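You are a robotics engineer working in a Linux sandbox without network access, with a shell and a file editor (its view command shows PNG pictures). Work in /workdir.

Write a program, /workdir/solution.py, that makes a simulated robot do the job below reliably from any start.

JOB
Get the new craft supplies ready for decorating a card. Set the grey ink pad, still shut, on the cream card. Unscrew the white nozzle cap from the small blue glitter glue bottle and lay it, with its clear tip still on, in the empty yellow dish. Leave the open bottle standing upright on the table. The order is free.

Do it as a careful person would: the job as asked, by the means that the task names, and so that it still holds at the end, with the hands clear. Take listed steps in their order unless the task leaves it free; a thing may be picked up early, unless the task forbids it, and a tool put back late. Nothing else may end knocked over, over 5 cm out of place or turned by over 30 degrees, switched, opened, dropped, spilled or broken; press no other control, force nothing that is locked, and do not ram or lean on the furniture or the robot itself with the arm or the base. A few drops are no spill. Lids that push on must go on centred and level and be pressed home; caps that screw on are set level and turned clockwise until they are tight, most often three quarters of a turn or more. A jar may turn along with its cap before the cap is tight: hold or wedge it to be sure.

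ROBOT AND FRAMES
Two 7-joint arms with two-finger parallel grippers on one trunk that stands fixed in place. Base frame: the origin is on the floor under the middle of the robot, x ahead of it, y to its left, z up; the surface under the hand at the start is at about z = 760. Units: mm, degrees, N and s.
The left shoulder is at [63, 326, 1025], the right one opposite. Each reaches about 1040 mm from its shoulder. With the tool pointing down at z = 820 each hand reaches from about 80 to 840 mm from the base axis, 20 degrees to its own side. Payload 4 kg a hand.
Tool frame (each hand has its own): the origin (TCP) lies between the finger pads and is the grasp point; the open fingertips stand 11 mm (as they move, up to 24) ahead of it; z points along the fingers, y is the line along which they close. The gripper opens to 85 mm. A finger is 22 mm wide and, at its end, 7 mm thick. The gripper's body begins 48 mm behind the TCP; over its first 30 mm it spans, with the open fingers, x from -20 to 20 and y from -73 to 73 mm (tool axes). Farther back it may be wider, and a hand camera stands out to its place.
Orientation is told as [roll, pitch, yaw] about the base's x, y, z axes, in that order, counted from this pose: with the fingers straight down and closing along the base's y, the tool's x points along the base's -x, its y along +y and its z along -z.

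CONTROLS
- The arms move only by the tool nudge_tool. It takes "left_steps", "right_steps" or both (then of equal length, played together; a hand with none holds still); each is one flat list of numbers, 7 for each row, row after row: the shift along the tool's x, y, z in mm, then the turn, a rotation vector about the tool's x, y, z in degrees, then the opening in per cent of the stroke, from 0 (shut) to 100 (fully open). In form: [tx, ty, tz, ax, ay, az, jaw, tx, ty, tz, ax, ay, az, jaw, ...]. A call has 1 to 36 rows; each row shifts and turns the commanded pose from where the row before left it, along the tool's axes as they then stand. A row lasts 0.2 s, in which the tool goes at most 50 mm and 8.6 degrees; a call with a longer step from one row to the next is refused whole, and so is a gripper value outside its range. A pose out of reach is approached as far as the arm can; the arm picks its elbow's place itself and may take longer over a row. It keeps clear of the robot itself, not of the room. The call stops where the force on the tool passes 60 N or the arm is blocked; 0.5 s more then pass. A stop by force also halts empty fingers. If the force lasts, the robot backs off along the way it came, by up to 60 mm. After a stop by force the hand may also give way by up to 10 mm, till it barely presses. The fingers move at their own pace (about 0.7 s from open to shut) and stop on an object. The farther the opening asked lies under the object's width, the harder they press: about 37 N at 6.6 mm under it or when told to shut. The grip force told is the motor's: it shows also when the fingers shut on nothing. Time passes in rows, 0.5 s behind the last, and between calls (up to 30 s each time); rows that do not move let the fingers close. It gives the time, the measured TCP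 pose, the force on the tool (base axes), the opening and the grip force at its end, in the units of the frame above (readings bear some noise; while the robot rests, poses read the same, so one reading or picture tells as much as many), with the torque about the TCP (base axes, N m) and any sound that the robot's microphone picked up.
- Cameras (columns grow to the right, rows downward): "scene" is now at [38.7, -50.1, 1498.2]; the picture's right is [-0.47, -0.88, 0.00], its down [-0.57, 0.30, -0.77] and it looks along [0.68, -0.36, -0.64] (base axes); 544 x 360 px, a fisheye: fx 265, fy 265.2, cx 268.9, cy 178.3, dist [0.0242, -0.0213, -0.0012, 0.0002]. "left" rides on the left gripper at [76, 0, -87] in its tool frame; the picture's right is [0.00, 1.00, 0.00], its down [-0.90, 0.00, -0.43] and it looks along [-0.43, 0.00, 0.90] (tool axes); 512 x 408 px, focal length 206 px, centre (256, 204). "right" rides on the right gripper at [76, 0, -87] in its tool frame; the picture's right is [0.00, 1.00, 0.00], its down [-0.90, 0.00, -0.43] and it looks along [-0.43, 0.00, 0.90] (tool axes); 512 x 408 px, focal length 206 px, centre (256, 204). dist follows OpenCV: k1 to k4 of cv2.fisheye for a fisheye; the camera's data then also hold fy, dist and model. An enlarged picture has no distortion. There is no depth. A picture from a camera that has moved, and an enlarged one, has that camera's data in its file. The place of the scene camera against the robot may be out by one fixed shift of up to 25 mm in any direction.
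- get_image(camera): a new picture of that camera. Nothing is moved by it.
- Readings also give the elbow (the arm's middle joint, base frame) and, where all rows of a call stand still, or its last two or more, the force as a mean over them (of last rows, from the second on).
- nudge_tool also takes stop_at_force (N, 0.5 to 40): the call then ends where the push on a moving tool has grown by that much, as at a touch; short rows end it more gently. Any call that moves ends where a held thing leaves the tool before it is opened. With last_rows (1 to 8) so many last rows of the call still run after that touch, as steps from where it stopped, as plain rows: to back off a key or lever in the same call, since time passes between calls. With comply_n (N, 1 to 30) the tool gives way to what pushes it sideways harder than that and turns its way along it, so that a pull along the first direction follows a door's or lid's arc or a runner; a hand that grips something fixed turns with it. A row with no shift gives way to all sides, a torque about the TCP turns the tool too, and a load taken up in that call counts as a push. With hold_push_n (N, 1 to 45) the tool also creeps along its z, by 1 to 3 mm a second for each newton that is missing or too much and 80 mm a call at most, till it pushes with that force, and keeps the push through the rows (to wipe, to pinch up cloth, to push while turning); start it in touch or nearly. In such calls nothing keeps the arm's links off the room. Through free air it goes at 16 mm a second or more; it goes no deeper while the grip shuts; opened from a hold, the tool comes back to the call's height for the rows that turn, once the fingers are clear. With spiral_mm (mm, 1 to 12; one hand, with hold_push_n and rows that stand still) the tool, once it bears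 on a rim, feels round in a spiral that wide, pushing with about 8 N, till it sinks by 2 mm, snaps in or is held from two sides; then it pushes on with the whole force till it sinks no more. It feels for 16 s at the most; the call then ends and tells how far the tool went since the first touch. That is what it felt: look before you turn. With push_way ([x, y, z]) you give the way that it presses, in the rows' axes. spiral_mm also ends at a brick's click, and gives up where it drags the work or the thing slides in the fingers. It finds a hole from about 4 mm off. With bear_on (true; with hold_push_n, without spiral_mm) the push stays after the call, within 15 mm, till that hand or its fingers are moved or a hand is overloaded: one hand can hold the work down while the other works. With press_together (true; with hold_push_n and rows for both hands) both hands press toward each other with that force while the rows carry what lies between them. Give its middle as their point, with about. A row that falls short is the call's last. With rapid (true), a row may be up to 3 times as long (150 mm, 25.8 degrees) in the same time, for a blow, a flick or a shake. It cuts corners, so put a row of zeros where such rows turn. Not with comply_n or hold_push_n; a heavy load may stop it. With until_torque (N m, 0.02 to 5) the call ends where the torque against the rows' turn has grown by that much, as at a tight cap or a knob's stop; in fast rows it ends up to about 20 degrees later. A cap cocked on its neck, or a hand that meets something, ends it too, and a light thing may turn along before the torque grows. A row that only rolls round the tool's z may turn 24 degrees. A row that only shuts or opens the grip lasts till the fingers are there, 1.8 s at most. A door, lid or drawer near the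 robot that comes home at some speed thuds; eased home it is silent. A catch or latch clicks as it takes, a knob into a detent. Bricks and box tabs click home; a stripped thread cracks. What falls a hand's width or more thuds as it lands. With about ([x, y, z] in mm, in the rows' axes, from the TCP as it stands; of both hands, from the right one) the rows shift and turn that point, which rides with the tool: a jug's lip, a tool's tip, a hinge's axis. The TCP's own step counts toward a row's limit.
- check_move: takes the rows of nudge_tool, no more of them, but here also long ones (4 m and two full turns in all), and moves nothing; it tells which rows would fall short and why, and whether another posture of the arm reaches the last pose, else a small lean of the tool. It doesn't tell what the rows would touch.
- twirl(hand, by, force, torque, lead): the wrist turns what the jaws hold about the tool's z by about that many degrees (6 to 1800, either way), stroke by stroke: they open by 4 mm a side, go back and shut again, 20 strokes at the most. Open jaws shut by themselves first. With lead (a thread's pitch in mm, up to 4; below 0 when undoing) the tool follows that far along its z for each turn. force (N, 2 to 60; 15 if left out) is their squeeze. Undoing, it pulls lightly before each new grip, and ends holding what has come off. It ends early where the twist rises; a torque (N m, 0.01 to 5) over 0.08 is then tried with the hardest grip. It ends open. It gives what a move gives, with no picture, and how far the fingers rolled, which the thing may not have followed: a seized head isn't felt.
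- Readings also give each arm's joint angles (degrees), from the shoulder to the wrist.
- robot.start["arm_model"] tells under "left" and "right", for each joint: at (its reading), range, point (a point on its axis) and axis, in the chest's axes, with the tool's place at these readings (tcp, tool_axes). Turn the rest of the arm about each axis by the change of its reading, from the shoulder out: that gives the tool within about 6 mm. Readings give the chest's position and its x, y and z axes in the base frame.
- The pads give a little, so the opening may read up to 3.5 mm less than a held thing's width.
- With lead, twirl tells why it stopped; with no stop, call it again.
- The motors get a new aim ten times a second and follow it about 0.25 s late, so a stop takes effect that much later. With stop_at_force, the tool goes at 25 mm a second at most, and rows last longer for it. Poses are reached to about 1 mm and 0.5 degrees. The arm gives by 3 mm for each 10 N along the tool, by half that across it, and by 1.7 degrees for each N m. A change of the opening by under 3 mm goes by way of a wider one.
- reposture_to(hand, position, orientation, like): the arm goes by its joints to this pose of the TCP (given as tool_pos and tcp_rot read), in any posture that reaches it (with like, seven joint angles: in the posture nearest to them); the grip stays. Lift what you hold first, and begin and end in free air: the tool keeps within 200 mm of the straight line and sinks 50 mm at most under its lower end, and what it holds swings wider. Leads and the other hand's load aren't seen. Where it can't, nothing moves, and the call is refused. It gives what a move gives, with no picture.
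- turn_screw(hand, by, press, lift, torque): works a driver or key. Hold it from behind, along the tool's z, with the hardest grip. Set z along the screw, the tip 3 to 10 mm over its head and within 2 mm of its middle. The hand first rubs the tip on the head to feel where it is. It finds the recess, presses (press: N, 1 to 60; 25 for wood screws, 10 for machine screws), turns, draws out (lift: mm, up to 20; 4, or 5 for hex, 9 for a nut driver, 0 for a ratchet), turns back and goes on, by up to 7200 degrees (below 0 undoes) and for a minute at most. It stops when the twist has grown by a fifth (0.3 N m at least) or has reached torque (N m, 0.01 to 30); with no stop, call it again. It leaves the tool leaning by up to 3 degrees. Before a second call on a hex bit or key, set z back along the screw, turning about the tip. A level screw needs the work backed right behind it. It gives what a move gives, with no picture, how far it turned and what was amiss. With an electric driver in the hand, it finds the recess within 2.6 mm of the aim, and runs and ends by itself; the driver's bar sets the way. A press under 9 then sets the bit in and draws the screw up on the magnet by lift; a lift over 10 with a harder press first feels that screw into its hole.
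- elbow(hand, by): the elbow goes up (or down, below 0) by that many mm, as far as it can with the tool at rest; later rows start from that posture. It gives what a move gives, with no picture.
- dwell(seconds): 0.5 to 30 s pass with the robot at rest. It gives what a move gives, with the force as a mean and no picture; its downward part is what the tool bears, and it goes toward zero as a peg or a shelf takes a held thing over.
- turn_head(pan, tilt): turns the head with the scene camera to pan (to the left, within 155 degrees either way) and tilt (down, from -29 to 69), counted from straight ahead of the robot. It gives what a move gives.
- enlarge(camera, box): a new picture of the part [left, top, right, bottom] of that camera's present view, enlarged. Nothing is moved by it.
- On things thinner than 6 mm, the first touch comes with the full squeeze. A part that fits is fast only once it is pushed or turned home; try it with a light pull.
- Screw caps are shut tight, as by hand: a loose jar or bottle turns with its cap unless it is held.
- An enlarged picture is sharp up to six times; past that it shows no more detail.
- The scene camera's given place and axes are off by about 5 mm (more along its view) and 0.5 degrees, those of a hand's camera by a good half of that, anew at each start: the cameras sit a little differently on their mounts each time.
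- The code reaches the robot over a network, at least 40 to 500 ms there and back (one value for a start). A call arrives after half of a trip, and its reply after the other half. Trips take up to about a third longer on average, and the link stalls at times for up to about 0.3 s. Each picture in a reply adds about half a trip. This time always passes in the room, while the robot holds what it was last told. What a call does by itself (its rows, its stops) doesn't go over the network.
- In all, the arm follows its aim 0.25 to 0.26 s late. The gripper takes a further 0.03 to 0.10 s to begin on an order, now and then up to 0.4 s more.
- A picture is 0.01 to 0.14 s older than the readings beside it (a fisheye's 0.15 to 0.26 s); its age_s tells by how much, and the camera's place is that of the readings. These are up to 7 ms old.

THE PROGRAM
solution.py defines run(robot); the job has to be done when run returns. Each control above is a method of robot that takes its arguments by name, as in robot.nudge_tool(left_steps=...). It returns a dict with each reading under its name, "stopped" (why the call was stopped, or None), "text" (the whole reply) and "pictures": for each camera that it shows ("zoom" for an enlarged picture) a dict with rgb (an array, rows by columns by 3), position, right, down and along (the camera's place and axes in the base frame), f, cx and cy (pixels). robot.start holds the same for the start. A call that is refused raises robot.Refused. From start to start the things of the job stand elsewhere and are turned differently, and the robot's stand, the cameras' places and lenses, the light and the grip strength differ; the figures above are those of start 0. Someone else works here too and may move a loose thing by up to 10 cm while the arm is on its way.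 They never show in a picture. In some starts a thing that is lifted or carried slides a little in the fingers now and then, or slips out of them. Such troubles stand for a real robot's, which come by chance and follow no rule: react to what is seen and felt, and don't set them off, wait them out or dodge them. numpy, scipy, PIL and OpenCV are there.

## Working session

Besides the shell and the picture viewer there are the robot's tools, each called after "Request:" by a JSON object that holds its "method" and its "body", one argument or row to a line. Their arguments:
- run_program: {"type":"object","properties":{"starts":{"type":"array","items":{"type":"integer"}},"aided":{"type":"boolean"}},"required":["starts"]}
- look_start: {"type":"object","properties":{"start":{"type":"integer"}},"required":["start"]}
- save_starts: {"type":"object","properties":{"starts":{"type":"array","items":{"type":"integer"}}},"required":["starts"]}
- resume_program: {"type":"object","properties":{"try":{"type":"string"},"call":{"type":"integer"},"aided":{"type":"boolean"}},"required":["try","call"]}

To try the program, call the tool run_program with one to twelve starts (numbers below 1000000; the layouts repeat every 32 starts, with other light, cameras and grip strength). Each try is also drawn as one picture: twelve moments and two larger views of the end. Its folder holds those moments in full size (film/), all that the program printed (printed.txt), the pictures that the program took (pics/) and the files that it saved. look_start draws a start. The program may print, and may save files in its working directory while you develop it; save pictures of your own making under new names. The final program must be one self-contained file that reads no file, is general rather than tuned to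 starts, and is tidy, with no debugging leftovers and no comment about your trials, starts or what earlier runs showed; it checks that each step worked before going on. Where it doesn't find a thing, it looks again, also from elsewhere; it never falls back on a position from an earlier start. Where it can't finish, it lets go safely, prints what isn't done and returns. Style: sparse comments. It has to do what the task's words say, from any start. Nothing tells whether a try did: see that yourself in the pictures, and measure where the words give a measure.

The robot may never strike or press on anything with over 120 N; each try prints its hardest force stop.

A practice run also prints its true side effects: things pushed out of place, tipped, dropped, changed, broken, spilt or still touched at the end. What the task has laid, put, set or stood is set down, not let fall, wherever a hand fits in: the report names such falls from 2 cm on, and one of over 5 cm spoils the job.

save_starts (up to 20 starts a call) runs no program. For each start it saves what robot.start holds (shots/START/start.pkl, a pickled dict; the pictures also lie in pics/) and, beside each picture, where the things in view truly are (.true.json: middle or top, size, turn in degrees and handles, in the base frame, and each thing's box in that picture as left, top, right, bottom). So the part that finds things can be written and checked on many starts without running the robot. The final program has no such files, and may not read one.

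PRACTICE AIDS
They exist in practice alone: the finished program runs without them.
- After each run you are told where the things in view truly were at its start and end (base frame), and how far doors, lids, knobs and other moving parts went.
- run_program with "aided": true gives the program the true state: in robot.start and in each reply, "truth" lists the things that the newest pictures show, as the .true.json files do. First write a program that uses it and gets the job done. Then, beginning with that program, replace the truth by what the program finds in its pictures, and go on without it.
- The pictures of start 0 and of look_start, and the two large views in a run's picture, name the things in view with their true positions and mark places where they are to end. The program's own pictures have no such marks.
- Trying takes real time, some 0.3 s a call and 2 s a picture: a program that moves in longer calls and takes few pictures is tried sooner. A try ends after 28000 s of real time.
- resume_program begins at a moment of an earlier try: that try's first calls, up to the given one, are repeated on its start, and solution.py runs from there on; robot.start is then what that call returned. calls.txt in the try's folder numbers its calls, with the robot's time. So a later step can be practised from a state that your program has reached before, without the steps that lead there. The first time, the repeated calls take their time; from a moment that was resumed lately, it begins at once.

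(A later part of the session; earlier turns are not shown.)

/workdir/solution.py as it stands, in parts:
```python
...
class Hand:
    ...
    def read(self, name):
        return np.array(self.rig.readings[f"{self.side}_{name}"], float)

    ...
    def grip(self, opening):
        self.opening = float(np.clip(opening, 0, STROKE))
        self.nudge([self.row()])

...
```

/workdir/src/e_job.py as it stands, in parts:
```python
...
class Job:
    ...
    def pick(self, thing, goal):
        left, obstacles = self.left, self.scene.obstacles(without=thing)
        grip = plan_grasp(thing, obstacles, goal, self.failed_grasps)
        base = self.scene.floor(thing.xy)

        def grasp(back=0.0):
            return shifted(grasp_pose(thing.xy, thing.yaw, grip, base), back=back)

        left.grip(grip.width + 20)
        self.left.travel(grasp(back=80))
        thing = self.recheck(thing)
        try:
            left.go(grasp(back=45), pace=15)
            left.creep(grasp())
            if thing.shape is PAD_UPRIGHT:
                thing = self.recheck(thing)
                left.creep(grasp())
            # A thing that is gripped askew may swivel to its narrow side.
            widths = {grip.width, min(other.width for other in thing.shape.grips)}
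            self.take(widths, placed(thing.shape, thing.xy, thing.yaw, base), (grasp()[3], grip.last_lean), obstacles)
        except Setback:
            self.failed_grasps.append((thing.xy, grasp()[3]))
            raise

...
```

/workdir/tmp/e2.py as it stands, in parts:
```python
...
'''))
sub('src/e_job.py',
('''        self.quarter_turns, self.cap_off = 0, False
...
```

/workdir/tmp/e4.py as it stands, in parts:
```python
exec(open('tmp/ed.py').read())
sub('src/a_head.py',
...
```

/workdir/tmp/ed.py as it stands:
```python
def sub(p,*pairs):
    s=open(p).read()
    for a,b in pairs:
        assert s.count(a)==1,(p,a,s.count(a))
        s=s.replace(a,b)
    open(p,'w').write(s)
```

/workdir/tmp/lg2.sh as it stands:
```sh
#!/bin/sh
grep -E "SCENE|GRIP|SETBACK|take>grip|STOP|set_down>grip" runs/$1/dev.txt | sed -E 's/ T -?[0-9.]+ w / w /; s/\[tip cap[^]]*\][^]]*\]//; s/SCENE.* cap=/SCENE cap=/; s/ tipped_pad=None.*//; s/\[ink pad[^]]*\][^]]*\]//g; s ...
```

Request:
{"method": "resume_program", "body": {
  "try": "024_start103",
  "call": 108,
  "aided": true
}}

```text
start 103: the program ran to its end; ended at 529 s after 116 calls; force stops 0; side effects: none; picture: runs/026_start103/film.png
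truly, at the start (base frame, mm): ink pad middle [630.0, -17.0, 769.0], turned -108.0 degrees; card blank middle [360.0, -112.0, 760.0], turned 53.0 degrees; glitter glue bottle middle [689.0, 2.0, 787.0], turned -32.0 degrees; sorting dish top [314.0, -55.0, 765.0], turned 99.0 degrees; tassel pack lid middle [522.0, -237.0, 769.0], turned to -0.0 degrees (shut 0.0, open 168.0); tassel chain middle [524.0, -227.0, 764.0], turned to 0.0 degrees (shut 0.0, open 75.0); tassel chain middle [526.0, -236.0, 764.0], turned to 0.0 degrees (shut 0.0, open 75.0); tassel chain middle [527.0, -246.0, 764.0], turned to 0.0 degrees (shut 0.0, open 75.0); tassel chain middle [527.0, -216.0, 764.0], turned to 0.0 degrees (shut 0.0, open 75.0); tassel chain middle [507.0, -235.0, 764.0], turned to 0.0 degrees (shut 0.0, open 75.0); tassel chain middle [505.0, -226.0, 764.0], turned to 0.0 degrees (shut 0.0, open 75.0); tassel chain middle [508.0, -245.0, 764.0], turned to 0.0 degrees (shut 0.0, open 75.0); tassel chain middle [523.0, -255.0, 764.0], turned to 0.0 degrees (shut 0.0, open 75.0); tassel chain middle [509.0, -215.0, 764.0], turned to 0.0 degrees (shut 0.0, open 75.0); tassel chain middle [526.0, -207.0, 764.0], turned to 0.0 degrees (shut 0.0, open 75.0); tassel chain middle [505.0, -254.0, 764.0], turned to 0.0 degrees (shut 0.0, open 75.0)
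truly, at the end (base frame, mm): card blank middle [360.0, -112.0, 760.0], turned 53.0 degrees; glitter glue bottle middle [669.0, 2.0, 787.0], turned -31.0 degrees; sorting dish top [314.0, -55.0, 765.0], turned 99.0 degrees; tip cap middle [311.0, -54.0, 784.0], turned 45.0 degrees; ink pad lid middle [363.0, -136.0, 778.0], turned -108.0 degrees; nozzle cap middle [311.0, -54.0, 776.0], turned 45.0 degrees; sorting dish middle [314.0, -55.0, 771.0], turned 99.0 degrees; ink pad lid middle [380.0, -201.0, 778.0], turned -90.0 degrees; ink pad middle [380.0, -200.0, 769.0], turned -90.0 degrees; charm stand middle [508.0, -420.0, 826.0], turned -90.0 degrees; tassel pack middle [540.0, -236.0, 762.0], turned -93.0 degrees; plastic shopping bag middle [849.0, -373.0, 769.0]; stick pin stand middle [502.0, 162.0, 780.0], turned -90.0 degrees; UV resin bottle middle [515.0, -610.0, 801.0], turned -90.0 degrees; doily pack lid middle [796.0, -38.0, 772.0], turned to -0.0 degrees (shut 0.0, open 168.0); doily stencil middle [787.0, -36.0, 771.0], turned -108.0 degrees
truly, parts that move: tassel pack lid turns from 0 (shut) to 168 (open) degrees: -0 at the start, -0 to -0 on the way, -0 at the end; tassel chain turns from 0 (shut) to 75 (open) degrees: 0 at the start, 0 to 0 on the way, 0 at the end; tassel chain turns from 0 (shut) to 75 (open) degrees: 0 at the start, 0 to 0 on the way, 0 at the end; tassel chain turns from 0 (shut) to 75 (open) degrees: 0 at the start, 0 to 0 on the way, 0 at the end; tassel chain turns from 0 (shut) to 75 (open) degrees: 0 at the start, 0 to 0 on the way, 0 at the end; tassel chain turns from 0 (shut) to 75 (open) degrees: 0 at the start, 0 to 0 on the way, 0 at the end; tassel chain turns from 0 (shut) to 75 (open) degrees: 0 at the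 start, 0 to 0 on the way, 0 at the end; tassel chain turns from 0 (shut) to 75 (open) degrees: 0 at the start, 0 to 0 on the way, 0 at the end
Done.
```

```bash
cd /workdir && tmp/lg2.sh $(ls runs | tail -1)
```

```text
SCENE cap=('480.0,82.0', 140, 0.83, 0.0)
GRIP (300, 26.6, 12, 12, -5, 6.5) heading 80 dip 5.8
26 shift>pick>take>grip l 481.3,73.4,787.9 F -0.5,1.3,2.9 w 24.4 g 2.1
27 shift>pick>take>grip l 481.6,71.6,789.7 F -1.0,-1.4,5.4 w 22.2 g 37.8
29 shift>put_aside>set_down>feel l 413.7,21.0,790.3 F -0.3,0.2,2.0 w 22.2 g 37.0 STOP the force on the tool changed by as much as  [nozzle cap [419, 1
30 shift>put_aside>set_down>grip l 413.7,21.0,790.3 F 0.3,0.2,-0.2 w 34.6 g 0.1
SCENE cap=('416.0,11.0', 330, 0.82, 0.0)
GRIP (0, 18.6, -28, 62, 0, -8) heading -30 dip 0
55 shift>pick>take>grip l 420.0,9.0,787.8 F -0.5,-0.2,0.0 w 18.2 g 12.5
57 shift>put_aside>set_down>feel l 415.7,29.7,781.1 F 1.5,0.6,0.4 w 17.7 g 11.0 STOP the force on the tool changed by as much as  [nozzle cap [419, 12
58 shift>put_aside>set_down>grip l 415.7,29.7,781.1 F 0.1,0.2,0.1 w 34.4 g 0.0  [nozzle cap [418, 20, 771] y21.0 t0]
SCENE cap=('418.0,19.0', 20, 0.85, 0.0)
GRIP (300, 18.6, 12, 12, 0, 0.0) heading -40 dip 0
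88 fetch_cap>pick>take>grip l 415.6,22.4,788.0 F 0.5,-0.6,-0.6 w 18.8 g 16.3
93 lay_cap>deliver>set_down>feel l 314.4,-55.8,794.3 F -0.7,0.2,1.2 w 18.8 g 15.6 STOP the force on the tool changed by as much as   [nozzle cap [314,
94 lay_cap>deliver>set_down>grip l 314.4,-55.8,794.3 F 0.8,0.0,0.4 w 34.8 g 0.1  [nozzle cap [311, -54, 776] y45.0 t1]
SCENE cap=('311.0,-55.0', 0, 0.81, 0.0)
```

```bash
cd /workdir && python - <<'EOF'
exec(open('tmp/ed.py').read())
sub('src/e_job.py',('''            # A thing that is gripped askew may swivel to its narrow side.
            widths = {grip.width, min(other.width for other in thing.shape.grips)}
''','''            # A thing that is gripped askew may swivel to a narrower side.
            widths = {other.width for other in thing.shape.grips if other.width <= grip.width}
'''))
EOF
./build.sh; awk 'length>120' solution.py; rm -rf tmp/src_v5; cp -r src tmp/src_v5; cp solution.py tmp/final_v2.py; grep -n "open(\|pickle\|truth\|print(" solution.py; md5sum solution.py
```

```text
1269 solution.py
1266:            print(f"Setback: {why}.")
1269:    print("Not done: " + "; ".join(missing) + "." if missing else "Done.")
9826af2cee4b63e305f5169adc2d1584  solution.py
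```

Request:
{"method": "run_program", "body": {
  "starts": [112,113,114,115,116,117,118,119,120,121,122,123]
}}

```text
start 112: the program ran to its end; ended at 239 s after 133 calls; force stops 0; side effects: none; picture: runs/027_start112/film.png
truly, at the start (base frame, mm): ink pad middle [680.0, -17.0, 769.0], turned -108.0 degrees; card blank middle [434.0, -42.0, 760.0], turned -9.0 degrees; glitter glue bottle middle [739.0, 2.0, 787.0], turned -32.0 degrees; sorting dish top [372.0, 209.0, 764.0], turned 158.0 degrees; ink pad lid middle [430.0, -200.0, 777.0], turned -90.0 degrees; ink pad middle [430.0, -200.0, 769.0], turned -90.0 degrees; beaded stick pin middle [568.0, 207.0, 812.0], turned -90.0 degrees; beaded stick pin middle [567.0, 177.0, 812.0], turned -90.0 degrees; beaded stick pin middle [568.0, 147.0, 812.0], turned -90.0 degrees; tassel pack lid middle [572.0, -237.0, 769.0], turned to -0.0 degrees (shut 0.0, open 168.0); sorting dish middle [372.0, 209.0, 770.0], turned 158.0 degrees; tassel pack middle [590.0, -236.0, 762.0], turned -93.0 degrees; bag clasp middle [549.0, -315.0, 761.0], turned -78.0 degrees; rubber stamp middle [545.0, 275.0, 774.0], turned -84.0 degrees; stick pin stand middle [552.0, 162.0, 780.0], turned -90.0 degrees; rubber stamp middle [549.0, 323.0, 774.0], turned -98.0 degrees
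truly, at the end (base frame, mm): ink pad middle [435.0, -45.0, 770.0], turned -109.0 degrees; card blank middle [434.0, -42.0, 760.0], turned -9.0 degrees; glitter glue bottle middle [701.0, 41.0, 787.0], turned -33.0 degrees; sorting dish top [372.0, 209.0, 764.0], turned 158.0 degrees; tip cap middle [372.0, 208.0, 784.0], turned -107.0 degrees; nozzle cap middle [372.0, 208.0, 775.0], turned -107.0 degrees; sorting dish middle [372.0, 209.0, 770.0], turned 158.0 degrees; stick pin stand middle [552.0, 162.0, 780.0], turned -90.0 degrees; ink pad lid middle [435.0, -45.0, 778.0], turned -109.0 degrees; charm stand middle [558.0, -420.0, 826.0], turned -90.0 degrees; bag clasp middle [614.0, -322.0, 761.0], turned -115.0 degrees; tassel chain middle [577.0, -245.0, 764.0], turned to 0.0 degrees (shut 0.0, open 75.0); tassel pack lid middle [572.0, -237.0, 769.0], turned to -0.0 degrees (shut 0.0, open 168.0); tassel pack middle [590.0, -236.0, 762.0], turned -93.0 degrees; tassel chain middle [576.0, -236.0, 764.0], turned to 0.0 degrees (shut 0.0, open 75.0); rubber stamp middle [545.0, 371.0, 774.0], turned -87.0 degrees
truly, parts that move: tassel pack lid turns from 0 (shut) to 168 (open) degrees: -0 at the start, -0 to -0 on the way, -0 at the end; clasp gate turns from 0 (shut) to 32 (open) degrees: -0 at the start, -0 to -0 on the way, -0 at the end; clasp swivel turns from 0 (shut) to 360 (open) degrees: 0 at the start, 0 to 0 on the way, 0 at the end; tassel chain turns from 0 (shut) to 75 (open) degrees: 0 at the start, 0 to 0 on the way, 0 at the end; tassel chain turns from 0 (shut) to 75 (open) degrees: 0 at the start, 0 to 0 on the way, 0 at the end; tassel chain turns from 0 (shut) to 75 (open) degrees: 0 at the start, 0 to 0 on the way, 0 at the end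; tassel chain turns from 0 (shut) to 75 (open) degrees: 0 at the start, 0 to 0 on the way, 0 at the end; tassel chain turns from 0 (shut) to 75 (open) degrees: 0 at the start, 0 to 0 on the way, 0 at the end
Done.

start 113: the program ran to its end; ended at 232 s after 128 calls; force stops 0; side effects: none; picture: runs/027_start113/film.png
truly, at the start (base frame, mm): ink pad middle [680.0, -17.0, 769.0], turned -108.0 degrees; card blank middle [504.0, -6.0, 760.0], turned -90.0 degrees; glitter glue bottle middle [739.0, 2.0, 787.0], turned -32.0 degrees; sorting dish top [444.0, 213.0, 764.0], turned -115.0 degrees; ink pad lid middle [430.0, -200.0, 777.0], turned -90.0 degrees; tassel chain middle [576.0, -207.0, 764.0], turned to 0.0 degrees (shut 0.0, open 75.0); tassel chain middle [577.0, -216.0, 764.0], turned to 0.0 degrees (shut 0.0, open 75.0); tassel pack lid middle [572.0, -237.0, 769.0], turned to -0.0 degrees (shut 0.0, open 168.0); tassel chain middle [557.0, -235.0, 764.0], turned to 0.0 degrees (shut 0.0, open 75.0); ink pad middle [430.0, -200.0, 769.0], turned -90.0 degrees; tassel chain middle [558.0, -245.0, 764.0], turned to 0.0 degrees (shut 0.0, open 75.0); tassel chain middle [576.0, -236.0, 764.0], turned to 0.0 degrees (shut 0.0, open 75.0); tassel chain middle [555.0, -254.0, 764.0], turned to 0.0 degrees (shut 0.0, open 75.0); tassel chain middle [577.0, -246.0, 764.0], turned to 0.0 degrees (shut 0.0, open 75.0); tassel chain middle [573.0, -255.0, 764.0], turned to 0.0 degrees (shut 0.0, open 75.0); tassel pack middle [590.0, -236.0, 762.0], turned -93.0 degrees
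truly, at the end (base frame, mm): ink pad middle [505.0, -6.0, 770.0], turned -108.0 degrees; card blank middle [504.0, -6.0, 760.0], turned -90.0 degrees; glitter glue bottle middle [696.0, 42.0, 787.0], turned -29.0 degrees; sorting dish top [444.0, 213.0, 764.0], turned -115.0 degrees; tip cap middle [444.0, 212.0, 784.0], turned -92.0 degrees; nozzle cap middle [444.0, 212.0, 775.0], turned -92.0 degrees; sorting dish middle [444.0, 213.0, 770.0], turned -115.0 degrees; stick pin stand middle [552.0, 162.0, 780.0], turned -90.0 degrees; rubber stamp middle [545.0, 275.0, 774.0], turned -84.0 degrees; ink pad lid middle [505.0, -6.0, 778.0], turned -108.0 degrees; rubber stamp middle [549.0, 323.0, 774.0], turned -98.0 degrees; stick pin blank middle [631.0, 132.0, 763.0], turned -87.0 degrees; stick pin blank middle [631.0, 115.0, 763.0], turned -81.0 degrees; stick pin blank middle [635.0, 146.0, 763.0], turned -90.0 degrees; charm dish middle [655.0, 212.0, 770.0], turned -90.0 degrees; charm stand middle [558.0, -420.0, 826.0], turned -90.0 degrees
truly, parts that move: tassel chain turns from 0 (shut) to 75 (open) degrees: 0 at the start, 0 to 0 on the way, 0 at the end; tassel chain turns from 0 (shut) to 75 (open) degrees: 0 at the start, 0 to 0 on the way, 0 at the end; tassel pack lid turns from 0 (shut) to 168 (open) degrees: -0 at the start, -0 to -0 on the way, -0 at the end; tassel chain turns from 0 (shut) to 75 (open) degrees: 0 at the start, 0 to 0 on the way, 0 at the end; tassel chain turns from 0 (shut) to 75 (open) degrees: 0 at the start, 0 to 0 on the way, 0 at the end; tassel chain turns from 0 (shut) to 75 (open) degrees: 0 at the start, 0 to 0 on the way, 0 at the end; tassel chain turns from 0 (shut) to 75 (open) degrees: 0 at the start,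 0 to 0 on the way, 0 at the end; tassel chain turns from 0 (shut) to 75 (open) degrees: 0 at the start, 0 to 0 on the way, 0 at the end
Done.

start 114: the program ran to its end; ended at 235 s after 118 calls; force stops 0; side effects: none; picture: runs/027_start114/film.png
truly, at the start (base frame, mm): ink pad middle [630.0, 83.0, 769.0], turned -108.0 degrees; card blank middle [513.0, 12.0, 760.0], turned 29.0 degrees; glitter glue bottle middle [689.0, 102.0, 787.0], turned -32.0 degrees; sorting dish top [262.0, -26.0, 764.0], turned -140.0 degrees; beaded stick pin middle [518.0, 277.0, 812.0], turned -90.0 degrees; beaded stick pin middle [518.0, 307.0, 812.0], turned -90.0 degrees; beaded stick pin middle [518.0, 247.0, 812.0], turned -90.0 degrees; ink pad lid middle [380.0, -100.0, 777.0], turned -90.0 degrees; stick pin stand middle [502.0, 262.0, 780.0], turned -90.0 degrees; rubber stamp middle [495.0, 375.0, 774.0], turned -84.0 degrees; ink pad middle [380.0, -100.0, 769.0], turned -90.0 degrees; tassel pack lid middle [522.0, -137.0, 769.0], turned to -0.0 degrees (shut 0.0, open 168.0); tassel chain middle [509.0, -115.0, 764.0], turned to 0.0 degrees (shut 0.0, open 75.0); tassel chain middle [505.0, -154.0, 764.0], turned to 0.0 degrees (shut 0.0, open 75.0); tassel chain middle [524.0, -127.0, 764.0], turned to 0.0 degrees (shut 0.0, open 75.0); tassel chain middle [526.0, -107.0, 764.0], turned to 0.0 degrees (shut 0.0, open 75.0)
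truly, at the end (base frame, mm): card blank middle [513.0, 12.0, 760.0], turned 29.0 degrees; glitter glue bottle middle [689.0, 103.0, 787.0], turned -31.0 degrees; sorting dish top [262.0, -26.0, 764.0], turned -140.0 degrees; tip cap middle [263.0, -25.0, 784.0], turned -92.0 degrees; nozzle cap middle [263.0, -25.0, 775.0], turned -92.0 degrees; sorting dish middle [262.0, -26.0, 770.0], turned -140.0 degrees; ink pad lid middle [380.0, -100.0, 777.0], turned -90.0 degrees; ink pad middle [380.0, -100.0, 769.0], turned -90.0 degrees; charm stand middle [508.0, -320.0, 826.0], turned -90.0 degrees; tassel pack lid middle [522.0, -137.0, 769.0], turned to -0.0 degrees (shut 0.0, open 168.0); UV resin bottle middle [515.0, -510.0, 801.0], turned -90.0 degrees; tassel chain middle [526.0, -136.0, 764.0], turned to 0.0 degrees (shut 0.0, open 75.0); tassel chain middle [523.0, -155.0, 764.0], turned to 0.0 degrees (shut 0.0, open 75.0); tassel chain middle [527.0, -146.0, 764.0], turned to 0.0 degrees (shut 0.0, open 75.0); tassel chain middle [521.0, -173.0, 764.0], turned to 0.0 degrees (shut 0.0, open 75.0); tassel chain middle [525.0, -164.0, 764.0], turned to 0.0 degrees (shut 0.0, open 75.0)
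truly, parts that move: tassel pack lid turns from 0 (shut) to 168 (open) degrees: -0 at the start, -0 to -0 on the way, -0 at the end; tassel chain turns from 0 (shut) to 75 (open) degrees: 0 at the start, 0 to 0 on the way, 0 at the end; tassel chain turns from 0 (shut) to 75 (open) degrees: 0 at the start, 0 to 0 on the way, 0 at the end; tassel chain turns from 0 (shut) to 75 (open) degrees: 0 at the start, 0 to 0 on the way, 0 at the end; tassel chain turns from 0 (shut) to 75 (open) degrees: 0 at the start, 0 to 0 on the way, 0 at the end; tassel chain turns from 0 (shut) to 75 (open) degrees: 0 at the start, 0 to 0 on the way, 0 at the end; tassel chain turns from 0 (shut) to 75 (open) degrees: 0 at the start, 0 to 0 on the way, 0 at the end; tassel chain turns from 0 (shut) to 75 (open) degrees: 0 at the start, 0 to 0 on the way, 0 at the end
Done.

start 115: the program ran to its end; ended at 271 s after 132 calls; force stops 0; side effects: none; picture: runs/027_start115/film.png
truly, at the start (base frame, mm): ink pad middle [680.0, 33.0, 769.0], turned -108.0 degrees; card blank middle [501.0, -32.0, 760.0], turned 134.0 degrees; glitter glue bottle middle [739.0, 52.0, 787.0], turned -32.0 degrees; sorting dish top [406.0, 256.0, 764.0], turned 69.0 degrees; beaded stick pin middle [568.0, 257.0, 812.0], turned -90.0 degrees; beaded stick pin middle [568.0, 227.0, 812.0], turned -90.0 degrees; beaded stick pin middle [568.0, 197.0, 812.0], turned -90.0 degrees; rubber stamp middle [545.0, 325.0, 774.0], turned -84.0 degrees; rubber stamp middle [549.0, 373.0, 774.0], turned -98.0 degrees; rubber stamp middle [545.0, 421.0, 774.0], turned -87.0 degrees; leaf charm middle [644.0, 282.0, 765.0], turned -151.0 degrees; flower charm middle [637.0, 252.0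, 766.0], turned -61.0 degrees; stick pin stand middle [552.0, 212.0, 780.0], turned -90.0 degrees; charm dish middle [655.0, 262.0, 770.0], turned -90.0 degrees; card blank middle [665.0, 390.0, 760.0], turned -94.0 degrees; star charm middle [673.0, 272.0, 765.0], turned 119.0 degrees
truly, at the end (base frame, mm): card blank middle [501.0, -32.0, 760.0], turned 134.0 degrees; glitter glue bottle middle [698.0, 52.0, 787.0], turned -31.0 degrees; sorting dish top [406.0, 256.0, 764.0], turned 69.0 degrees; tip cap middle [405.0, 254.0, 784.0], turned -93.0 degrees; nozzle cap middle [405.0, 254.0, 775.0], turned -93.0 degrees; sorting dish middle [406.0, 256.0, 770.0], turned 69.0 degrees; stick pin stand middle [552.0, 212.0, 780.0], turned -90.0 degrees; rubber stamp middle [545.0, 325.0, 774.0], turned -84.0 degrees; charm stand middle [558.0, -370.0, 826.0], turned -90.0 degrees; rubber stamp middle [549.0, 373.0, 774.0], turned -98.0 degrees; ink pad lid middle [501.0, -32.0, 778.0], turned -108.0 degrees; bag clasp middle [614.0, -272.0, 761.0], turned -115.0 degrees; rubber stamp middle [545.0, 421.0, 774.0], turned -87.0 degrees; resin bottle cap middle [565.0, -560.0, 833.0], turned -90.0 degrees; charm dish middle [655.0, 262.0, 770.0], turned -90.0 degrees; bezel pendant middle [542.0, -476.0, 762.0], turned -105.0 degrees
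truly, parts that move: tassel pack lid turns from 0 (shut) to 168 (open) degrees: -0 at the start, -0 to -0 on the way, -0 at the end; clasp gate turns from 0 (shut) to 32 (open) degrees: -0 at the start, -0 to -0 on the way, -0 at the end; clasp swivel turns from 0 (shut) to 360 (open) degrees: 0 at the start, 0 to 0 on the way, 0 at the end; tassel chain turns from 0 (shut) to 75 (open) degrees: 0 at the start, 0 to 0 on the way, 0 at the end; tassel chain turns from 0 (shut) to 75 (open) degrees: 0 at the start, 0 to 0 on the way, 0 at the end; tassel chain turns from 0 (shut) to 75 (open) degrees: 0 at the start, 0 to 0 on the way, 0 at the end; tassel chain turns from 0 (shut) to 75 (open) degrees: 0 at the start, 0 to 0 on the way, 0 at the end; tassel chain turns from 0 (shut) to 75 (open) degrees: 0 at the start, 0 to 0 on the way, 0 at the end
Done.

start 116: the program ran to its end; ended at 360 s after 187 calls; force stops 0; side effects: none; picture: runs/027_start116/film.png
truly, at the start (base frame, mm): ink pad middle [680.0, 33.0, 769.0], turned -108.0 degrees; card blank middle [521.0, 29.0, 760.0], turned -113.0 degrees; glitter glue bottle middle [739.0, 52.0, 787.0], turned -32.0 degrees; sorting dish top [320.0, 76.0, 764.0], turned -93.0 degrees; ink pad lid middle [430.0, -150.0, 777.0], turned -90.0 degrees; ink pad middle [430.0, -150.0, 769.0], turned -90.0 degrees; beaded stick pin middle [568.0, 197.0, 812.0], turned -90.0 degrees; beaded stick pin middle [568.0, 227.0, 812.0], turned -90.0 degrees; beaded stick pin middle [568.0, 257.0, 812.0], turned -90.0 degrees; tassel pack lid middle [572.0, -187.0, 769.0], turned to -0.0 degrees (shut 0.0, open 168.0); tassel pack middle [590.0, -186.0, 762.0], turned -93.0 degrees; bag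 clasp middle [549.0, -265.0, 761.0], turned -78.0 degrees; stick pin stand middle [552.0, 212.0, 780.0], turned -90.0 degrees; sorting dish middle [320.0, 76.0, 770.0], turned -93.0 degrees; rubber stamp middle [545.0, 325.0, 774.0], turned -84.0 degrees; bag clasp middle [614.0, -272.0, 761.0], turned -115.0 degrees
truly, at the end (base frame, mm): card blank middle [521.0, 28.0, 760.0], turned -113.0 degrees; glitter glue bottle middle [703.0, 53.0, 787.0], turned -32.0 degrees; sorting dish top [320.0, 76.0, 764.0], turned -93.0 degrees; tip cap middle [318.0, 78.0, 784.0], turned -144.0 degrees; nozzle cap middle [318.0, 78.0, 775.0], turned -144.0 degrees; sorting dish middle [320.0, 76.0, 770.0], turned -93.0 degrees; ink pad lid middle [430.0, -150.0, 777.0], turned -90.0 degrees; charm stand middle [558.0, -370.0, 826.0], turned -90.0 degrees; bag clasp middle [614.0, -272.0, 761.0], turned -115.0 degrees; tassel pack lid middle [572.0, -187.0, 769.0], turned to -0.0 degrees (shut 0.0, open 168.0); tassel pack middle [590.0, -186.0, 762.0], turned -93.0 degrees; tassel chain middle [561.0, -147.0, 764.0], turned to 0.0 degrees (shut 0.0, open 75.0); UV resin bottle middle [565.0, -560.0, 801.0], turned -90.0 degrees; stick pin stand middle [552.0, 212.0, 780.0], turned -90.0 degrees; plastic shopping bag middle [899.0, -323.0, 769.0]; UV resin lamp middle [685.0, -665.0, 789.0], turned -90.0 degrees
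truly, parts that move: tassel pack lid turns from 0 (shut) to 168 (open) degrees: -0 at the start, -0 to -0 on the way, -0 at the end; tassel chain turns from 0 (shut) to 75 (open) degrees: 0 at the start, 0 to 0 on the way, 0 at the end; clasp swivel turns from 0 (shut) to 360 (open) degrees: 0 at the start, 0 to 0 on the way, 0 at the end; tassel chain turns from 0 (shut) to 75 (open) degrees: 0 at the start, 0 to 0 on the way, 0 at the end; tassel chain turns from 0 (shut) to 75 (open) degrees: 0 at the start, 0 to 0 on the way, 0 at the end; tassel chain turns from 0 (shut) to 75 (open) degrees: 0 at the start, 0 to 0 on the way, 0 at the end; tassel chain turns from 0 (shut) to 75 (open) degrees: 0 at the start, 0 to 0 on the way, 0 at the end; tassel chain turns from 0 (shut) to 75 (open) degrees: 0 at the start, 0 to 0 on the way, 0 at the end
Setback: the left hand did not get there: stopped in row 22 (left hand): the held thing left the tool; the commanded pose is now the measured one.
Setback: the left hand did not get there: stopped in row 25 (left hand): the held thing left the tool; the commanded pose is now the measured one.
Done.

start 117: the program ran to its end; ended at 278 s after 136 calls; force stops 0; side effects: none; picture: runs/027_start117/film.png
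truly, at the start (base frame, mm): ink pad middle [630.0, -17.0, 769.0], turned -108.0 degrees; card blank middle [361.0, -69.0, 760.0], turned -72.0 degrees; glitter glue bottle middle [689.0, 2.0, 787.0], turned -32.0 degrees; sorting dish top [297.0, 61.0, 764.0], turned 82.0 degrees; tassel pack lid middle [522.0, -237.0, 769.0], turned to -0.0 degrees (shut 0.0, open 168.0); tassel chain middle [511.0, -197.0, 764.0], turned to 0.0 degrees (shut 0.0, open 75.0); tassel chain middle [509.0, -215.0, 764.0], turned to 0.0 degrees (shut 0.0, open 75.0); tassel chain middle [505.0, -226.0, 764.0], turned to 0.0 degrees (shut 0.0, open 75.0); tassel chain middle [526.0, -207.0, 764.0], turned to 0.0 degrees (shut 0.0, open 75.0); tassel chain middle [527.0, -216.0, 764.0], turned to 0.0 degrees (shut 0.0, open 75.0); tassel chain middle [529.0, -198.0, 764.0], turned to 0.0 degrees (shut 0.0, open 75.0); tassel chain middle [524.0, -227.0, 764.0], turned to 0.0 degrees (shut 0.0, open 75.0); tassel chain middle [507.0, -235.0, 764.0], turned to 0.0 degrees (shut 0.0, open 75.0); tassel chain middle [526.0, -236.0, 764.0], turned to 0.0 degrees (shut 0.0, open 75.0); tassel chain middle [508.0, -245.0, 764.0], turned to 0.0 degrees (shut 0.0, open 75.0); tassel chain middle [527.0, -246.0, 764.0], turned to 0.0 degrees (shut 0.0, open 75.0)
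truly, at the end (base frame, mm): ink pad middle [362.0, -69.0, 770.0], turned -107.0 degrees; card blank middle [361.0, -69.0, 760.0], turned -72.0 degrees; glitter glue bottle middle [667.0, 0.0, 787.0], turned -32.0 degrees; sorting dish top [297.0, 61.0, 764.0], turned 82.0 degrees; tip cap middle [298.0, 62.0, 784.0], turned 2.0 degrees; nozzle cap middle [298.0, 62.0, 775.0], turned 2.0 degrees; sorting dish middle [297.0, 61.0, 770.0], turned 82.0 degrees; ink pad lid middle [362.0, -69.0, 778.0], turned -107.0 degrees; ink pad lid middle [380.0, -200.0, 777.0], turned -90.0 degrees; ink pad middle [380.0, -200.0, 769.0], turned -90.0 degrees; charm stand middle [508.0, -420.0, 826.0], turned -90.0 degrees; stick pin stand middle [502.0, 162.0, 780.0], turned -90.0 degrees; tassel pack middle [540.0, -236.0, 762.0], turned -93.0 degrees; plastic shopping bag middle [849.0, -373.0, 769.0]; rubber stamp middle [495.0, 275.0, 774.0], turned -84.0 degrees; UV resin bottle middle [515.0, -610.0, 801.0], turned -90.0 degrees
truly, parts that move: tassel pack lid turns from 0 (shut) to 168 (open) degrees: -0 at the start, -0 to -0 on the way, -0 at the end; tassel chain turns from 0 (shut) to 75 (open) degrees: 0 at the start, 0 to 0 on the way, 0 at the end; tassel chain turns from 0 (shut) to 75 (open) degrees: 0 at the start, 0 to 0 on the way, 0 at the end; tassel chain turns from 0 (shut) to 75 (open) degrees: 0 at the start, 0 to 0 on the way, 0 at the end; tassel chain turns from 0 (shut) to 75 (open) degrees: 0 at the start, 0 to 0 on the way, 0 at the end; tassel chain turns from 0 (shut) to 75 (open) degrees: 0 at the start, 0 to 0 on the way, 0 at the end; tassel chain turns from 0 (shut) to 75 (open) degrees: 0 at the start, 0 to 0 on the way, 0 at the end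; tassel chain turns from 0 (shut) to 75 (open) degrees: 0 at the start, 0 to 0 on the way, 0 at the end
Done.

start 118: the program ran to its end; ended at 246 s after 136 calls; force stops 0; side effects: none; picture: runs/027_start118/film.png
truly, at the start (base frame, mm): ink pad middle [680.0, -17.0, 769.0], turned -108.0 degrees; card blank middle [481.0, -68.0, 760.0], turned -178.0 degrees; glitter glue bottle middle [739.0, 2.0, 787.0], turned -32.0 degrees; sorting dish top [349.0, -109.0, 764.0], turned -174.0 degrees; beaded stick pin middle [568.0, 207.0, 812.0], turned -90.0 degrees; beaded stick pin middle [568.0, 177.0, 812.0], turned -90.0 degrees; beaded stick pin middle [568.0, 147.0, 812.0], turned -90.0 degrees; rubber stamp middle [545.0, 275.0, 774.0], turned -84.0 degrees; stick pin stand middle [552.0, 162.0, 780.0], turned -90.0 degrees; rubber stamp middle [549.0, 323.0, 774.0], turned -98.0 degrees; ink pad lid middle [430.0, -200.0, 777.0], turned -90.0 degrees; rubber stamp middle [545.0, 371.0, 774.0], turned -87.0 degrees; flower charm middle [637.0, 202.0, 766.0], turned -61.0 degrees; tassel pack lid middle [572.0, -237.0, 769.0], turned to -0.0 degrees (shut 0.0, open 168.0); leaf charm middle [644.0, 232.0, 765.0], turned -151.0 degrees; tassel chain middle [561.0, -197.0, 764.0], turned to 0.0 degrees (shut 0.0, open 75.0)
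truly, at the end (base frame, mm): ink pad middle [484.0, -70.0, 770.0], turned -108.0 degrees; card blank middle [481.0, -68.0, 760.0], turned -178.0 degrees; glitter glue bottle middle [700.0, 44.0, 787.0], turned -31.0 degrees; sorting dish top [349.0, -109.0, 764.0], turned -174.0 degrees; tip cap middle [351.0, -111.0, 784.0], turned -95.0 degrees; nozzle cap middle [351.0, -111.0, 775.0], turned -95.0 degrees; sorting dish middle [349.0, -109.0, 770.0], turned -174.0 degrees; ink pad lid middle [430.0, -200.0, 777.0], turned -90.0 degrees; ink pad lid middle [484.0, -70.0, 778.0], turned -108.0 degrees; charm stand middle [558.0, -420.0, 826.0], turned -90.0 degrees; tassel pack lid middle [572.0, -237.0, 769.0], turned to -0.0 degrees (shut 0.0, open 168.0); tassel pack middle [590.0, -236.0, 762.0], turned -93.0 degrees; resin bottle cap middle [565.0, -610.0, 833.0], turned -90.0 degrees; UV resin bottle middle [565.0, -610.0, 801.0], turned -90.0 degrees; plastic shopping bag middle [899.0, -373.0, 769.0]; stick pin stand middle [552.0, 162.0, 780.0], turned -90.0 degrees
truly, parts that move: tassel pack lid turns from 0 (shut) to 168 (open) degrees: -0 at the start, -0 to -0 on the way, -0 at the end; tassel chain turns from 0 (shut) to 75 (open) degrees: 0 at the start, 0 to 0 on the way, 0 at the end; clasp gate turns from 0 (shut) to 32 (open) degrees: -0 at the start, -0 to -0 on the way, -0 at the end; clasp swivel turns from 0 (shut) to 360 (open) degrees: 0 at the start, 0 to 0 on the way, 0 at the end; tassel chain turns from 0 (shut) to 75 (open) degrees: 0 at the start, 0 to 0 on the way, 0 at the end; tassel chain turns from 0 (shut) to 75 (open) degrees: 0 at the start, 0 to 0 on the way, 0 at the end; tassel chain turns from 0 (shut) to 75 (open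) degrees: 0 at the start, 0 to 0 on the way, 0 at the end; tassel chain turns from 0 (shut) to 75 (open) degrees: 0 at the start, 0 to 0 on the way, 0 at the end
Done.

start 119: the program ran to its end; ended at 259 s after 133 calls; force stops 0; side effects: none; picture: runs/027_start119/film.png
truly, at the start (base frame, mm): card blank middle [532.0, 7.0, 760.0], turned 2.0 degrees; glitter glue bottle middle [739.0, 102.0, 787.0], turned -32.0 degrees; sorting dish top [382.0, 41.0, 764.0], turned 167.0 degrees; beaded stick pin middle [568.0, 307.0, 812.0], turned -90.0 degrees; beaded stick pin middle [568.0, 277.0, 812.0], turned -90.0 degrees; beaded stick pin middle [568.0, 247.0, 812.0], turned -90.0 degrees; ink pad lid middle [430.0, -100.0, 777.0], turned -90.0 degrees; ink pad middle [430.0, -100.0, 769.0], turned -90.0 degrees; rubber stamp middle [545.0, 375.0, 774.0], turned -84.0 degrees; stick pin stand middle [552.0, 262.0, 780.0], turned -90.0 degrees; tassel pack lid middle [572.0, -137.0, 769.0], turned to -0.0 degrees (shut 0.0, open 168.0); rubber stamp middle [549.0, 423.0, 774.0], turned -98.0 degrees; bag clasp middle [549.0, -215.0, 761.0], turned -78.0 degrees; tassel chain middle [575.0, -164.0, 764.0], turned to 0.0 degrees (shut 0.0, open 75.0); tassel chain middle [577.0, -146.0, 764.0], turned to 0.0 degrees (shut 0.0, open 75.0); tassel pack middle [590.0, -136.0, 762.0], turned -93.0 degrees
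truly, at the end (base frame, mm): card blank middle [532.0, 7.0, 760.0], turned 2.0 degrees; glitter glue bottle middle [721.0, 104.0, 787.0], turned -31.0 degrees; sorting dish top [382.0, 41.0, 764.0], turned 167.0 degrees; tip cap middle [383.0, 42.0, 784.0], turned -96.0 degrees; nozzle cap middle [383.0, 42.0, 775.0], turned -96.0 degrees; sorting dish middle [382.0, 41.0, 770.0], turned 167.0 degrees; ink pad lid middle [430.0, -100.0, 777.0], turned -90.0 degrees; ink pad middle [430.0, -100.0, 769.0], turned -90.0 degrees; tassel chain middle [557.0, -135.0, 764.0], turned to 0.0 degrees (shut 0.0, open 75.0); tassel chain middle [558.0, -145.0, 764.0], turned to 0.0 degrees (shut 0.0, open 75.0); charm stand middle [558.0, -320.0, 826.0], turned -90.0 degrees; tassel chain middle [555.0, -154.0, 764.0], turned to 0.0 degrees (shut 0.0, open 75.0); tassel pack lid middle [572.0, -137.0, 769.0], turned to -0.0 degrees (shut 0.0, open 168.0); tassel chain middle [556.0, -163.0, 764.0], turned to 0.0 degrees (shut 0.0, open 75.0); tassel chain middle [576.0, -136.0, 764.0], turned to 0.0 degrees (shut 0.0, open 75.0); tassel chain middle [553.0, -172.0, 764.0], turned to 0.0 degrees (shut 0.0, open 75.0)
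truly, parts that move: tassel pack lid turns from 0 (shut) to 168 (open) degrees: -0 at the start, -0 to -0 on the way, -0 at the end; tassel chain turns from 0 (shut) to 75 (open) degrees: 0 at the start, 0 to 0 on the way, 0 at the end; tassel chain turns from 0 (shut) to 75 (open) degrees: 0 at the start, 0 to 0 on the way, 0 at the end; tassel chain turns from 0 (shut) to 75 (open) degrees: 0 at the start, 0 to 0 on the way, 0 at the end; tassel chain turns from 0 (shut) to 75 (open) degrees: 0 at the start, 0 to 0 on the way, 0 at the end; tassel chain turns from 0 (shut) to 75 (open) degrees: 0 at the start, 0 to 0 on the way, 0 at the end; tassel chain turns from 0 (shut) to 75 (open) degrees: 0 at the start, 0 to 0 on the way, 0 at the end; tassel chain turns from 0 (shut) to 75 (open) degrees: 0 at the start, 0 to 0 on the way, 0 at the end
Done.

start 120: the program ran to its end; ended at 248 s after 118 calls; force stops 0; side effects: none; picture: runs/027_start120/film.png
truly, at the start (base frame, mm): ink pad middle [630.0, 33.0, 769.0], turned -108.0 degrees; card blank middle [424.0, -34.0, 760.0], turned -6.0 degrees; glitter glue bottle middle [689.0, 52.0, 787.0], turned -32.0 degrees; sorting dish top [265.0, 47.0, 764.0], turned 122.0 degrees; tassel chain middle [503.0, -222.0, 764.0], turned to 0.0 degrees (shut 0.0, open 75.0); tassel pack lid middle [522.0, -187.0, 769.0], turned to -0.0 degrees (shut 0.0, open 168.0); tassel chain middle [506.0, -213.0, 764.0], turned to 0.0 degrees (shut 0.0, open 75.0); tassel chain middle [505.0, -204.0, 764.0], turned to 0.0 degrees (shut 0.0, open 75.0); tassel chain middle [521.0, -223.0, 764.0], turned to 0.0 degrees (shut 0.0, open 75.0); tassel chain middle [525.0, -214.0, 764.0], turned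 to 0.0 degrees (shut 0.0, open 75.0); tassel chain middle [508.0, -195.0, 764.0], turned to 0.0 degrees (shut 0.0, open 75.0); tassel chain middle [523.0, -205.0, 764.0], turned to 0.0 degrees (shut 0.0, open 75.0); tassel chain middle [527.0, -196.0, 764.0], turned to 0.0 degrees (shut 0.0, open 75.0); tassel chain middle [526.0, -186.0, 764.0], turned to 0.0 degrees (shut 0.0, open 75.0); tassel chain middle [505.0, -176.0, 764.0], turned to 0.0 degrees (shut 0.0, open 75.0); bag clasp middle [499.0, -265.0, 761.0], turned -78.0 degrees
truly, at the end (base frame, mm): card blank middle [424.0, -34.0, 760.0], turned -6.0 degrees; glitter glue bottle middle [689.0, 53.0, 787.0], turned -31.0 degrees; sorting dish top [265.0, 47.0, 764.0], turned 122.0 degrees; tip cap middle [265.0, 48.0, 784.0], turned -93.0 degrees; nozzle cap middle [265.0, 48.0, 775.0], turned -93.0 degrees; sorting dish middle [265.0, 47.0, 770.0], turned 122.0 degrees; ink pad lid middle [380.0, -150.0, 777.0], turned -90.0 degrees; charm stand middle [508.0, -370.0, 826.0], turned -90.0 degrees; tassel pack middle [540.0, -186.0, 762.0], turned -93.0 degrees; tassel pack lid middle [522.0, -187.0, 769.0], turned to -0.0 degrees (shut 0.0, open 168.0); plastic shopping bag middle [849.0, -323.0, 769.0]; tassel chain middle [527.0, -166.0, 764.0], turned to 0.0 degrees (shut 0.0, open 75.0); UV resin bottle middle [515.0, -560.0, 801.0], turned -90.0 degrees; chain tassel middle [541.0, -157.0, 764.0], turned -93.0 degrees; tassel chain middle [529.0, -148.0, 764.0], turned to 0.0 degrees (shut 0.0, open 75.0); tassel chain middle [526.0, -157.0, 764.0], turned to 0.0 degrees (shut 0.0, open 75.0)
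truly, parts that move: tassel chain turns from 0 (shut) to 75 (open) degrees: 0 at the start, 0 to 0 on the way, 0 at the end; tassel pack lid turns from 0 (shut) to 168 (open) degrees: -0 at the start, -0 to -0 on the way, -0 at the end; tassel chain turns from 0 (shut) to 75 (open) degrees: 0 at the start, 0 to 0 on the way, 0 at the end; tassel chain turns from 0 (shut) to 75 (open) degrees: 0 at the start, 0 to 0 on the way, 0 at the end; tassel chain turns from 0 (shut) to 75 (open) degrees: 0 at the start, 0 to 0 on the way, 0 at the end; tassel chain turns from 0 (shut) to 75 (open) degrees: 0 at the start, 0 to 0 on the way, 0 at the end; tassel chain turns from 0 (shut) to 75 (open) degrees: 0 at the start, 0 to 0 on the way, 0 at the end; tassel chain turns from 0 (shut) to 75 (open) degrees: 0 at the start, 0 to 0 on the way, 0 at the end
Done.

start 121: the program ran to its end; ended at 498 s after 219 calls; force stops 0; side effects: none; picture: runs/027_start121/film.png
truly, at the start (base frame, mm): ink pad middle [630.0, 33.0, 769.0], turned -108.0 degrees; card blank middle [348.0, 4.0, 760.0], turned -63.0 degrees; glitter glue bottle middle [689.0, 52.0, 787.0], turned -32.0 degrees; sorting dish top [391.0, 217.0, 764.0], turned -92.0 degrees; beaded stick pin middle [518.0, 257.0, 812.0], turned -90.0 degrees; beaded stick pin middle [518.0, 227.0, 812.0], turned -90.0 degrees; beaded stick pin middle [518.0, 197.0, 812.0], turned -90.0 degrees; rubber stamp middle [495.0, 325.0, 774.0], turned -84.0 degrees; stick pin stand middle [502.0, 212.0, 780.0], turned -90.0 degrees; flower charm middle [587.0, 252.0, 766.0], turned -61.0 degrees; leaf charm middle [594.0, 282.0, 765.0], turned -151.0 degrees; charm dish middle [605.0, 262.0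, 770.0], turned -90.0 degrees; rubber stamp middle [499.0, 373.0, 774.0], turned -98.0 degrees; heart charm middle [615.0, 244.0, 765.0], turned 29.0 degrees; star charm middle [623.0, 272.0, 765.0], turned 119.0 degrees; stick pin blank middle [585.0, 196.0, 763.0], turned -90.0 degrees
truly, at the end (base frame, mm): ink pad middle [350.0, 1.0, 770.0], turned -169.0 degrees; card blank middle [348.0, 4.0, 760.0], turned -63.0 degrees; glitter glue bottle middle [689.0, 53.0, 787.0], turned -31.0 degrees; sorting dish top [391.0, 218.0, 764.0], turned -92.0 degrees; tip cap middle [394.0, 218.0, 784.0], turned -93.0 degrees; nozzle cap middle [394.0, 218.0, 775.0], turned -93.0 degrees; sorting dish middle [391.0, 218.0, 770.0], turned -92.0 degrees; stick pin stand middle [502.0, 212.0, 780.0], turned -90.0 degrees; ink pad lid middle [350.0, 1.0, 778.0], turned -169.0 degrees; rubber stamp middle [495.0, 325.0, 774.0], turned -84.0 degrees; rubber stamp middle [499.0, 373.0, 774.0], turned -98.0 degrees; charm stand middle [508.0, -370.0, 826.0], turned -90.0 degrees; rubber stamp middle [495.0, 421.0, 774.0], turned -87.0 degrees; resin bottle cap middle [515.0, -560.0, 833.0], turned -90.0 degrees; ink pad lid middle [380.0, -150.0, 777.0], turned -90.0 degrees; tassel pack middle [540.0, -186.0, 762.0], turned -93.0 degrees
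truly, parts that move: tassel pack lid turns from 0 (shut) to 168 (open) degrees: -0 at the start, -0 to -0 on the way, -0 at the end; tassel chain turns from 0 (shut) to 75 (open) degrees: 0 at the start, 0 to 0 on the way, 0 at the end; tassel chain turns from 0 (shut) to 75 (open) degrees: 0 at the start, 0 to 0 on the way, 0 at the end; tassel chain turns from 0 (shut) to 75 (open) degrees: 0 at the start, 0 to 0 on the way, 0 at the end; tassel chain turns from 0 (shut) to 75 (open) degrees: 0 at the start, 0 to 0 on the way, 0 at the end; tassel chain turns from 0 (shut) to 75 (open) degrees: 0 at the start, 0 to 0 on the way, 0 at the end; tassel chain turns from 0 (shut) to 75 (open) degrees: 0 at the start, 0 to 0 on the way, 0 at the end; tassel chain turns from 0 (shut) to 75 (open) degrees: 0 at the start, 0 to 0 on the way, 0 at the end
Setback: the left hand did not get there: stopped in row 23 (left hand): the held thing left the tool; the commanded pose is now the measured one.
Done.

start 122: the program ran to its end; ended at 251 s after 133 calls; force stops 0; side effects: none; picture: runs/027_start122/film.png
truly, at the start (base frame, mm): ink pad middle [680.0, 33.0, 769.0], turned -108.0 degrees; card blank middle [441.0, 57.0, 760.0], turned 118.0 degrees; glitter glue bottle middle [739.0, 52.0, 787.0], turned -32.0 degrees; sorting dish top [392.0, 166.0, 764.0], turned -49.0 degrees; beaded stick pin middle [568.0, 257.0, 812.0], turned -90.0 degrees; beaded stick pin middle [568.0, 227.0, 812.0], turned -90.0 degrees; beaded stick pin middle [568.0, 197.0, 812.0], turned -90.0 degrees; rubber stamp middle [545.0, 325.0, 774.0], turned -84.0 degrees; ink pad lid middle [430.0, -150.0, 777.0], turned -90.0 degrees; stick pin stand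 middle [552.0, 212.0, 780.0], turned -90.0 degrees; ink pad middle [430.0, -150.0, 769.0], turned -90.0 degrees; rubber stamp middle [549.0, 373.0, 774.0], turned -98.0 degrees; sorting dish middle [392.0, 166.0, 770.0], turned -49.0 degrees; flower charm middle [637.0, 252.0, 766.0], turned -61.0 degrees; rubber stamp middle [545.0, 421.0, 774.0], turned -87.0 degrees; leaf charm middle [644.0, 282.0, 765.0], turned -151.0 degrees
truly, at the end (base frame, mm): ink pad middle [441.0, 56.0, 770.0], turned -107.0 degrees; card blank middle [441.0, 57.0, 760.0], turned 118.0 degrees; glitter glue bottle middle [700.0, 53.0, 787.0], turned -33.0 degrees; sorting dish top [392.0, 166.0, 764.0], turned -49.0 degrees; tip cap middle [394.0, 166.0, 784.0], turned -108.0 degrees; nozzle cap middle [394.0, 166.0, 775.0], turned -108.0 degrees; sorting dish middle [392.0, 166.0, 770.0], turned -49.0 degrees; ink pad lid middle [441.0, 56.0, 778.0], turned -107.0 degrees; stick pin stand middle [552.0, 212.0, 780.0], turned -90.0 degrees; charm stand middle [558.0, -370.0, 826.0], turned -90.0 degrees; bag clasp middle [614.0, -272.0, 761.0], turned -115.0 degrees; ink pad lid middle [430.0, -150.0, 777.0], turned -90.0 degrees; clasp swivel middle [588.0, -259.0, 761.0], turned to 0.0 degrees (shut 0.0, open 360.0); rubber stamp middle [545.0, 325.0, 774.0], turned -84.0 degrees; tassel pack lid middle [572.0, -187.0, 769.0], turned to -0.0 degrees (shut 0.0, open 168.0); tassel pack middle [590.0, -186.0, 762.0], turned -93.0 degrees
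truly, parts that move: tassel chain turns from 0 (shut) to 75 (open) degrees: 0 at the start, 0 to 0 on the way, 0 at the end; tassel chain turns from 0 (shut) to 75 (open) degrees: 0 at the start, 0 to 0 on the way, 0 at the end; tassel pack lid turns from 0 (shut) to 168 (open) degrees: -0 at the start, -0 to -0 on the way, -0 at the end; clasp swivel turns from 0 (shut) to 360 (open) degrees: 0 at the start, 0 to 0 on the way, 0 at the end; tassel chain turns from 0 (shut) to 75 (open) degrees: 0 at the start, 0 to 0 on the way, 0 at the end; tassel chain turns from 0 (shut) to 75 (open) degrees: 0 at the start, 0 to 0 on the way, 0 at the end; tassel chain turns from 0 (shut) to 75 (open) degrees: 0 at the start, 0 to 0 on the way, 0 at the end; tassel chain turns from 0 (shut) to 75 (open) degrees: 0 at the start, 0 to 0 on the way, 0 at the end
Done.

start 123: the program ran to its end; ended at 267 s after 147 calls; force stops 0; side effects: none; picture: runs/027_start123/film.png
truly, at the start (base frame, mm): ink pad middle [630.0, 33.0, 769.0], turned -108.0 degrees; card blank middle [392.0, -32.0, 760.0], turned 40.0 degrees; glitter glue bottle middle [689.0, 52.0, 787.0], turned -32.0 degrees; sorting dish top [400.0, 171.0, 764.0], turned -1.0 degrees; beaded stick pin middle [518.0, 227.0, 812.0], turned -90.0 degrees; beaded stick pin middle [518.0, 197.0, 812.0], turned -90.0 degrees; beaded stick pin middle [518.0, 257.0, 812.0], turned -90.0 degrees; stick pin stand middle [502.0, 212.0, 780.0], turned -90.0 degrees; tassel pack lid middle [522.0, -187.0, 769.0], turned to -0.0 degrees (shut 0.0, open 168.0); tassel chain middle [526.0, -157.0, 764.0], turned to 0.0 degrees (shut 0.0, open 75.0); tassel chain middle [529.0, -148.0, 764.0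], turned to 0.0 degrees (shut 0.0, open 75.0); tassel chain middle [527.0, -166.0, 764.0], turned to 0.0 degrees (shut 0.0, open 75.0); tassel chain middle [511.0, -147.0, 764.0], turned to 0.0 degrees (shut 0.0, open 75.0); tassel chain middle [507.0, -156.0, 764.0], turned to 0.0 degrees (shut 0.0, open 75.0); tassel chain middle [509.0, -165.0, 764.0], turned to 0.0 degrees (shut 0.0, open 75.0); tassel chain middle [524.0, -177.0, 764.0], turned to 0.0 degrees (shut 0.0, open 75.0)
truly, at the end (base frame, mm): ink pad middle [394.0, -32.0, 770.0], turned -81.0 degrees; card blank middle [392.0, -32.0, 760.0], turned 40.0 degrees; glitter glue bottle middle [689.0, 53.0, 787.0], turned -31.0 degrees; sorting dish top [400.0, 171.0, 764.0], turned -1.0 degrees; tip cap middle [401.0, 173.0, 784.0], turned -92.0 degrees; nozzle cap middle [401.0, 173.0, 775.0], turned -92.0 degrees; sorting dish middle [400.0, 171.0, 770.0], turned -1.0 degrees; beaded stick pin middle [518.0, 197.0, 812.0], turned -90.0 degrees; ink pad lid middle [394.0, -32.0, 778.0], turned -81.0 degrees; beaded stick pin middle [518.0, 227.0, 812.0], turned -90.0 degrees; stick pin stand middle [502.0, 212.0, 780.0], turned -90.0 degrees; rubber stamp middle [495.0, 325.0, 774.0], turned -84.0 degrees; charm stand middle [508.0, -370.0, 826.0], turned -90.0 degrees; ink pad lid middle [380.0, -150.0, 777.0], turned -90.0 degrees; charm dish middle [605.0, 262.0, 770.0], turned -90.0 degrees; rubber stamp middle [499.0, 373.0, 774.0], turned -98.0 degrees
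truly, parts that move: tassel pack lid turns from 0 (shut) to 168 (open) degrees: -0 at the start, -0 to -0 on the way, -0 at the end; tassel chain turns from 0 (shut) to 75 (open) degrees: 0 at the start, 0 to 0 on the way, 0 at the end; tassel chain turns from 0 (shut) to 75 (open) degrees: 0 at the start, 0 to 0 on the way, 0 at the end; tassel chain turns from 0 (shut) to 75 (open) degrees: 0 at the start, 0 to 0 on the way, 0 at the end; tassel chain turns from 0 (shut) to 75 (open) degrees: 0 at the start, 0 to 0 on the way, 0 at the end; tassel chain turns from 0 (shut) to 75 (open) degrees: 0 at the start, 0 to 0 on the way, 0 at the end; tassel chain turns from 0 (shut) to 75 (open) degrees: 0 at the start, 0 to 0 on the way, 0 at the end; tassel chain turns from 0 (shut) to 75 (open) degrees: 0 at the start, 0 to 0 on the way, 0 at the end
Setback: the left hand did not get there: stopped in row 12 (left hand): the held thing left the tool; the commanded pose is now the measured one.
Done.
```

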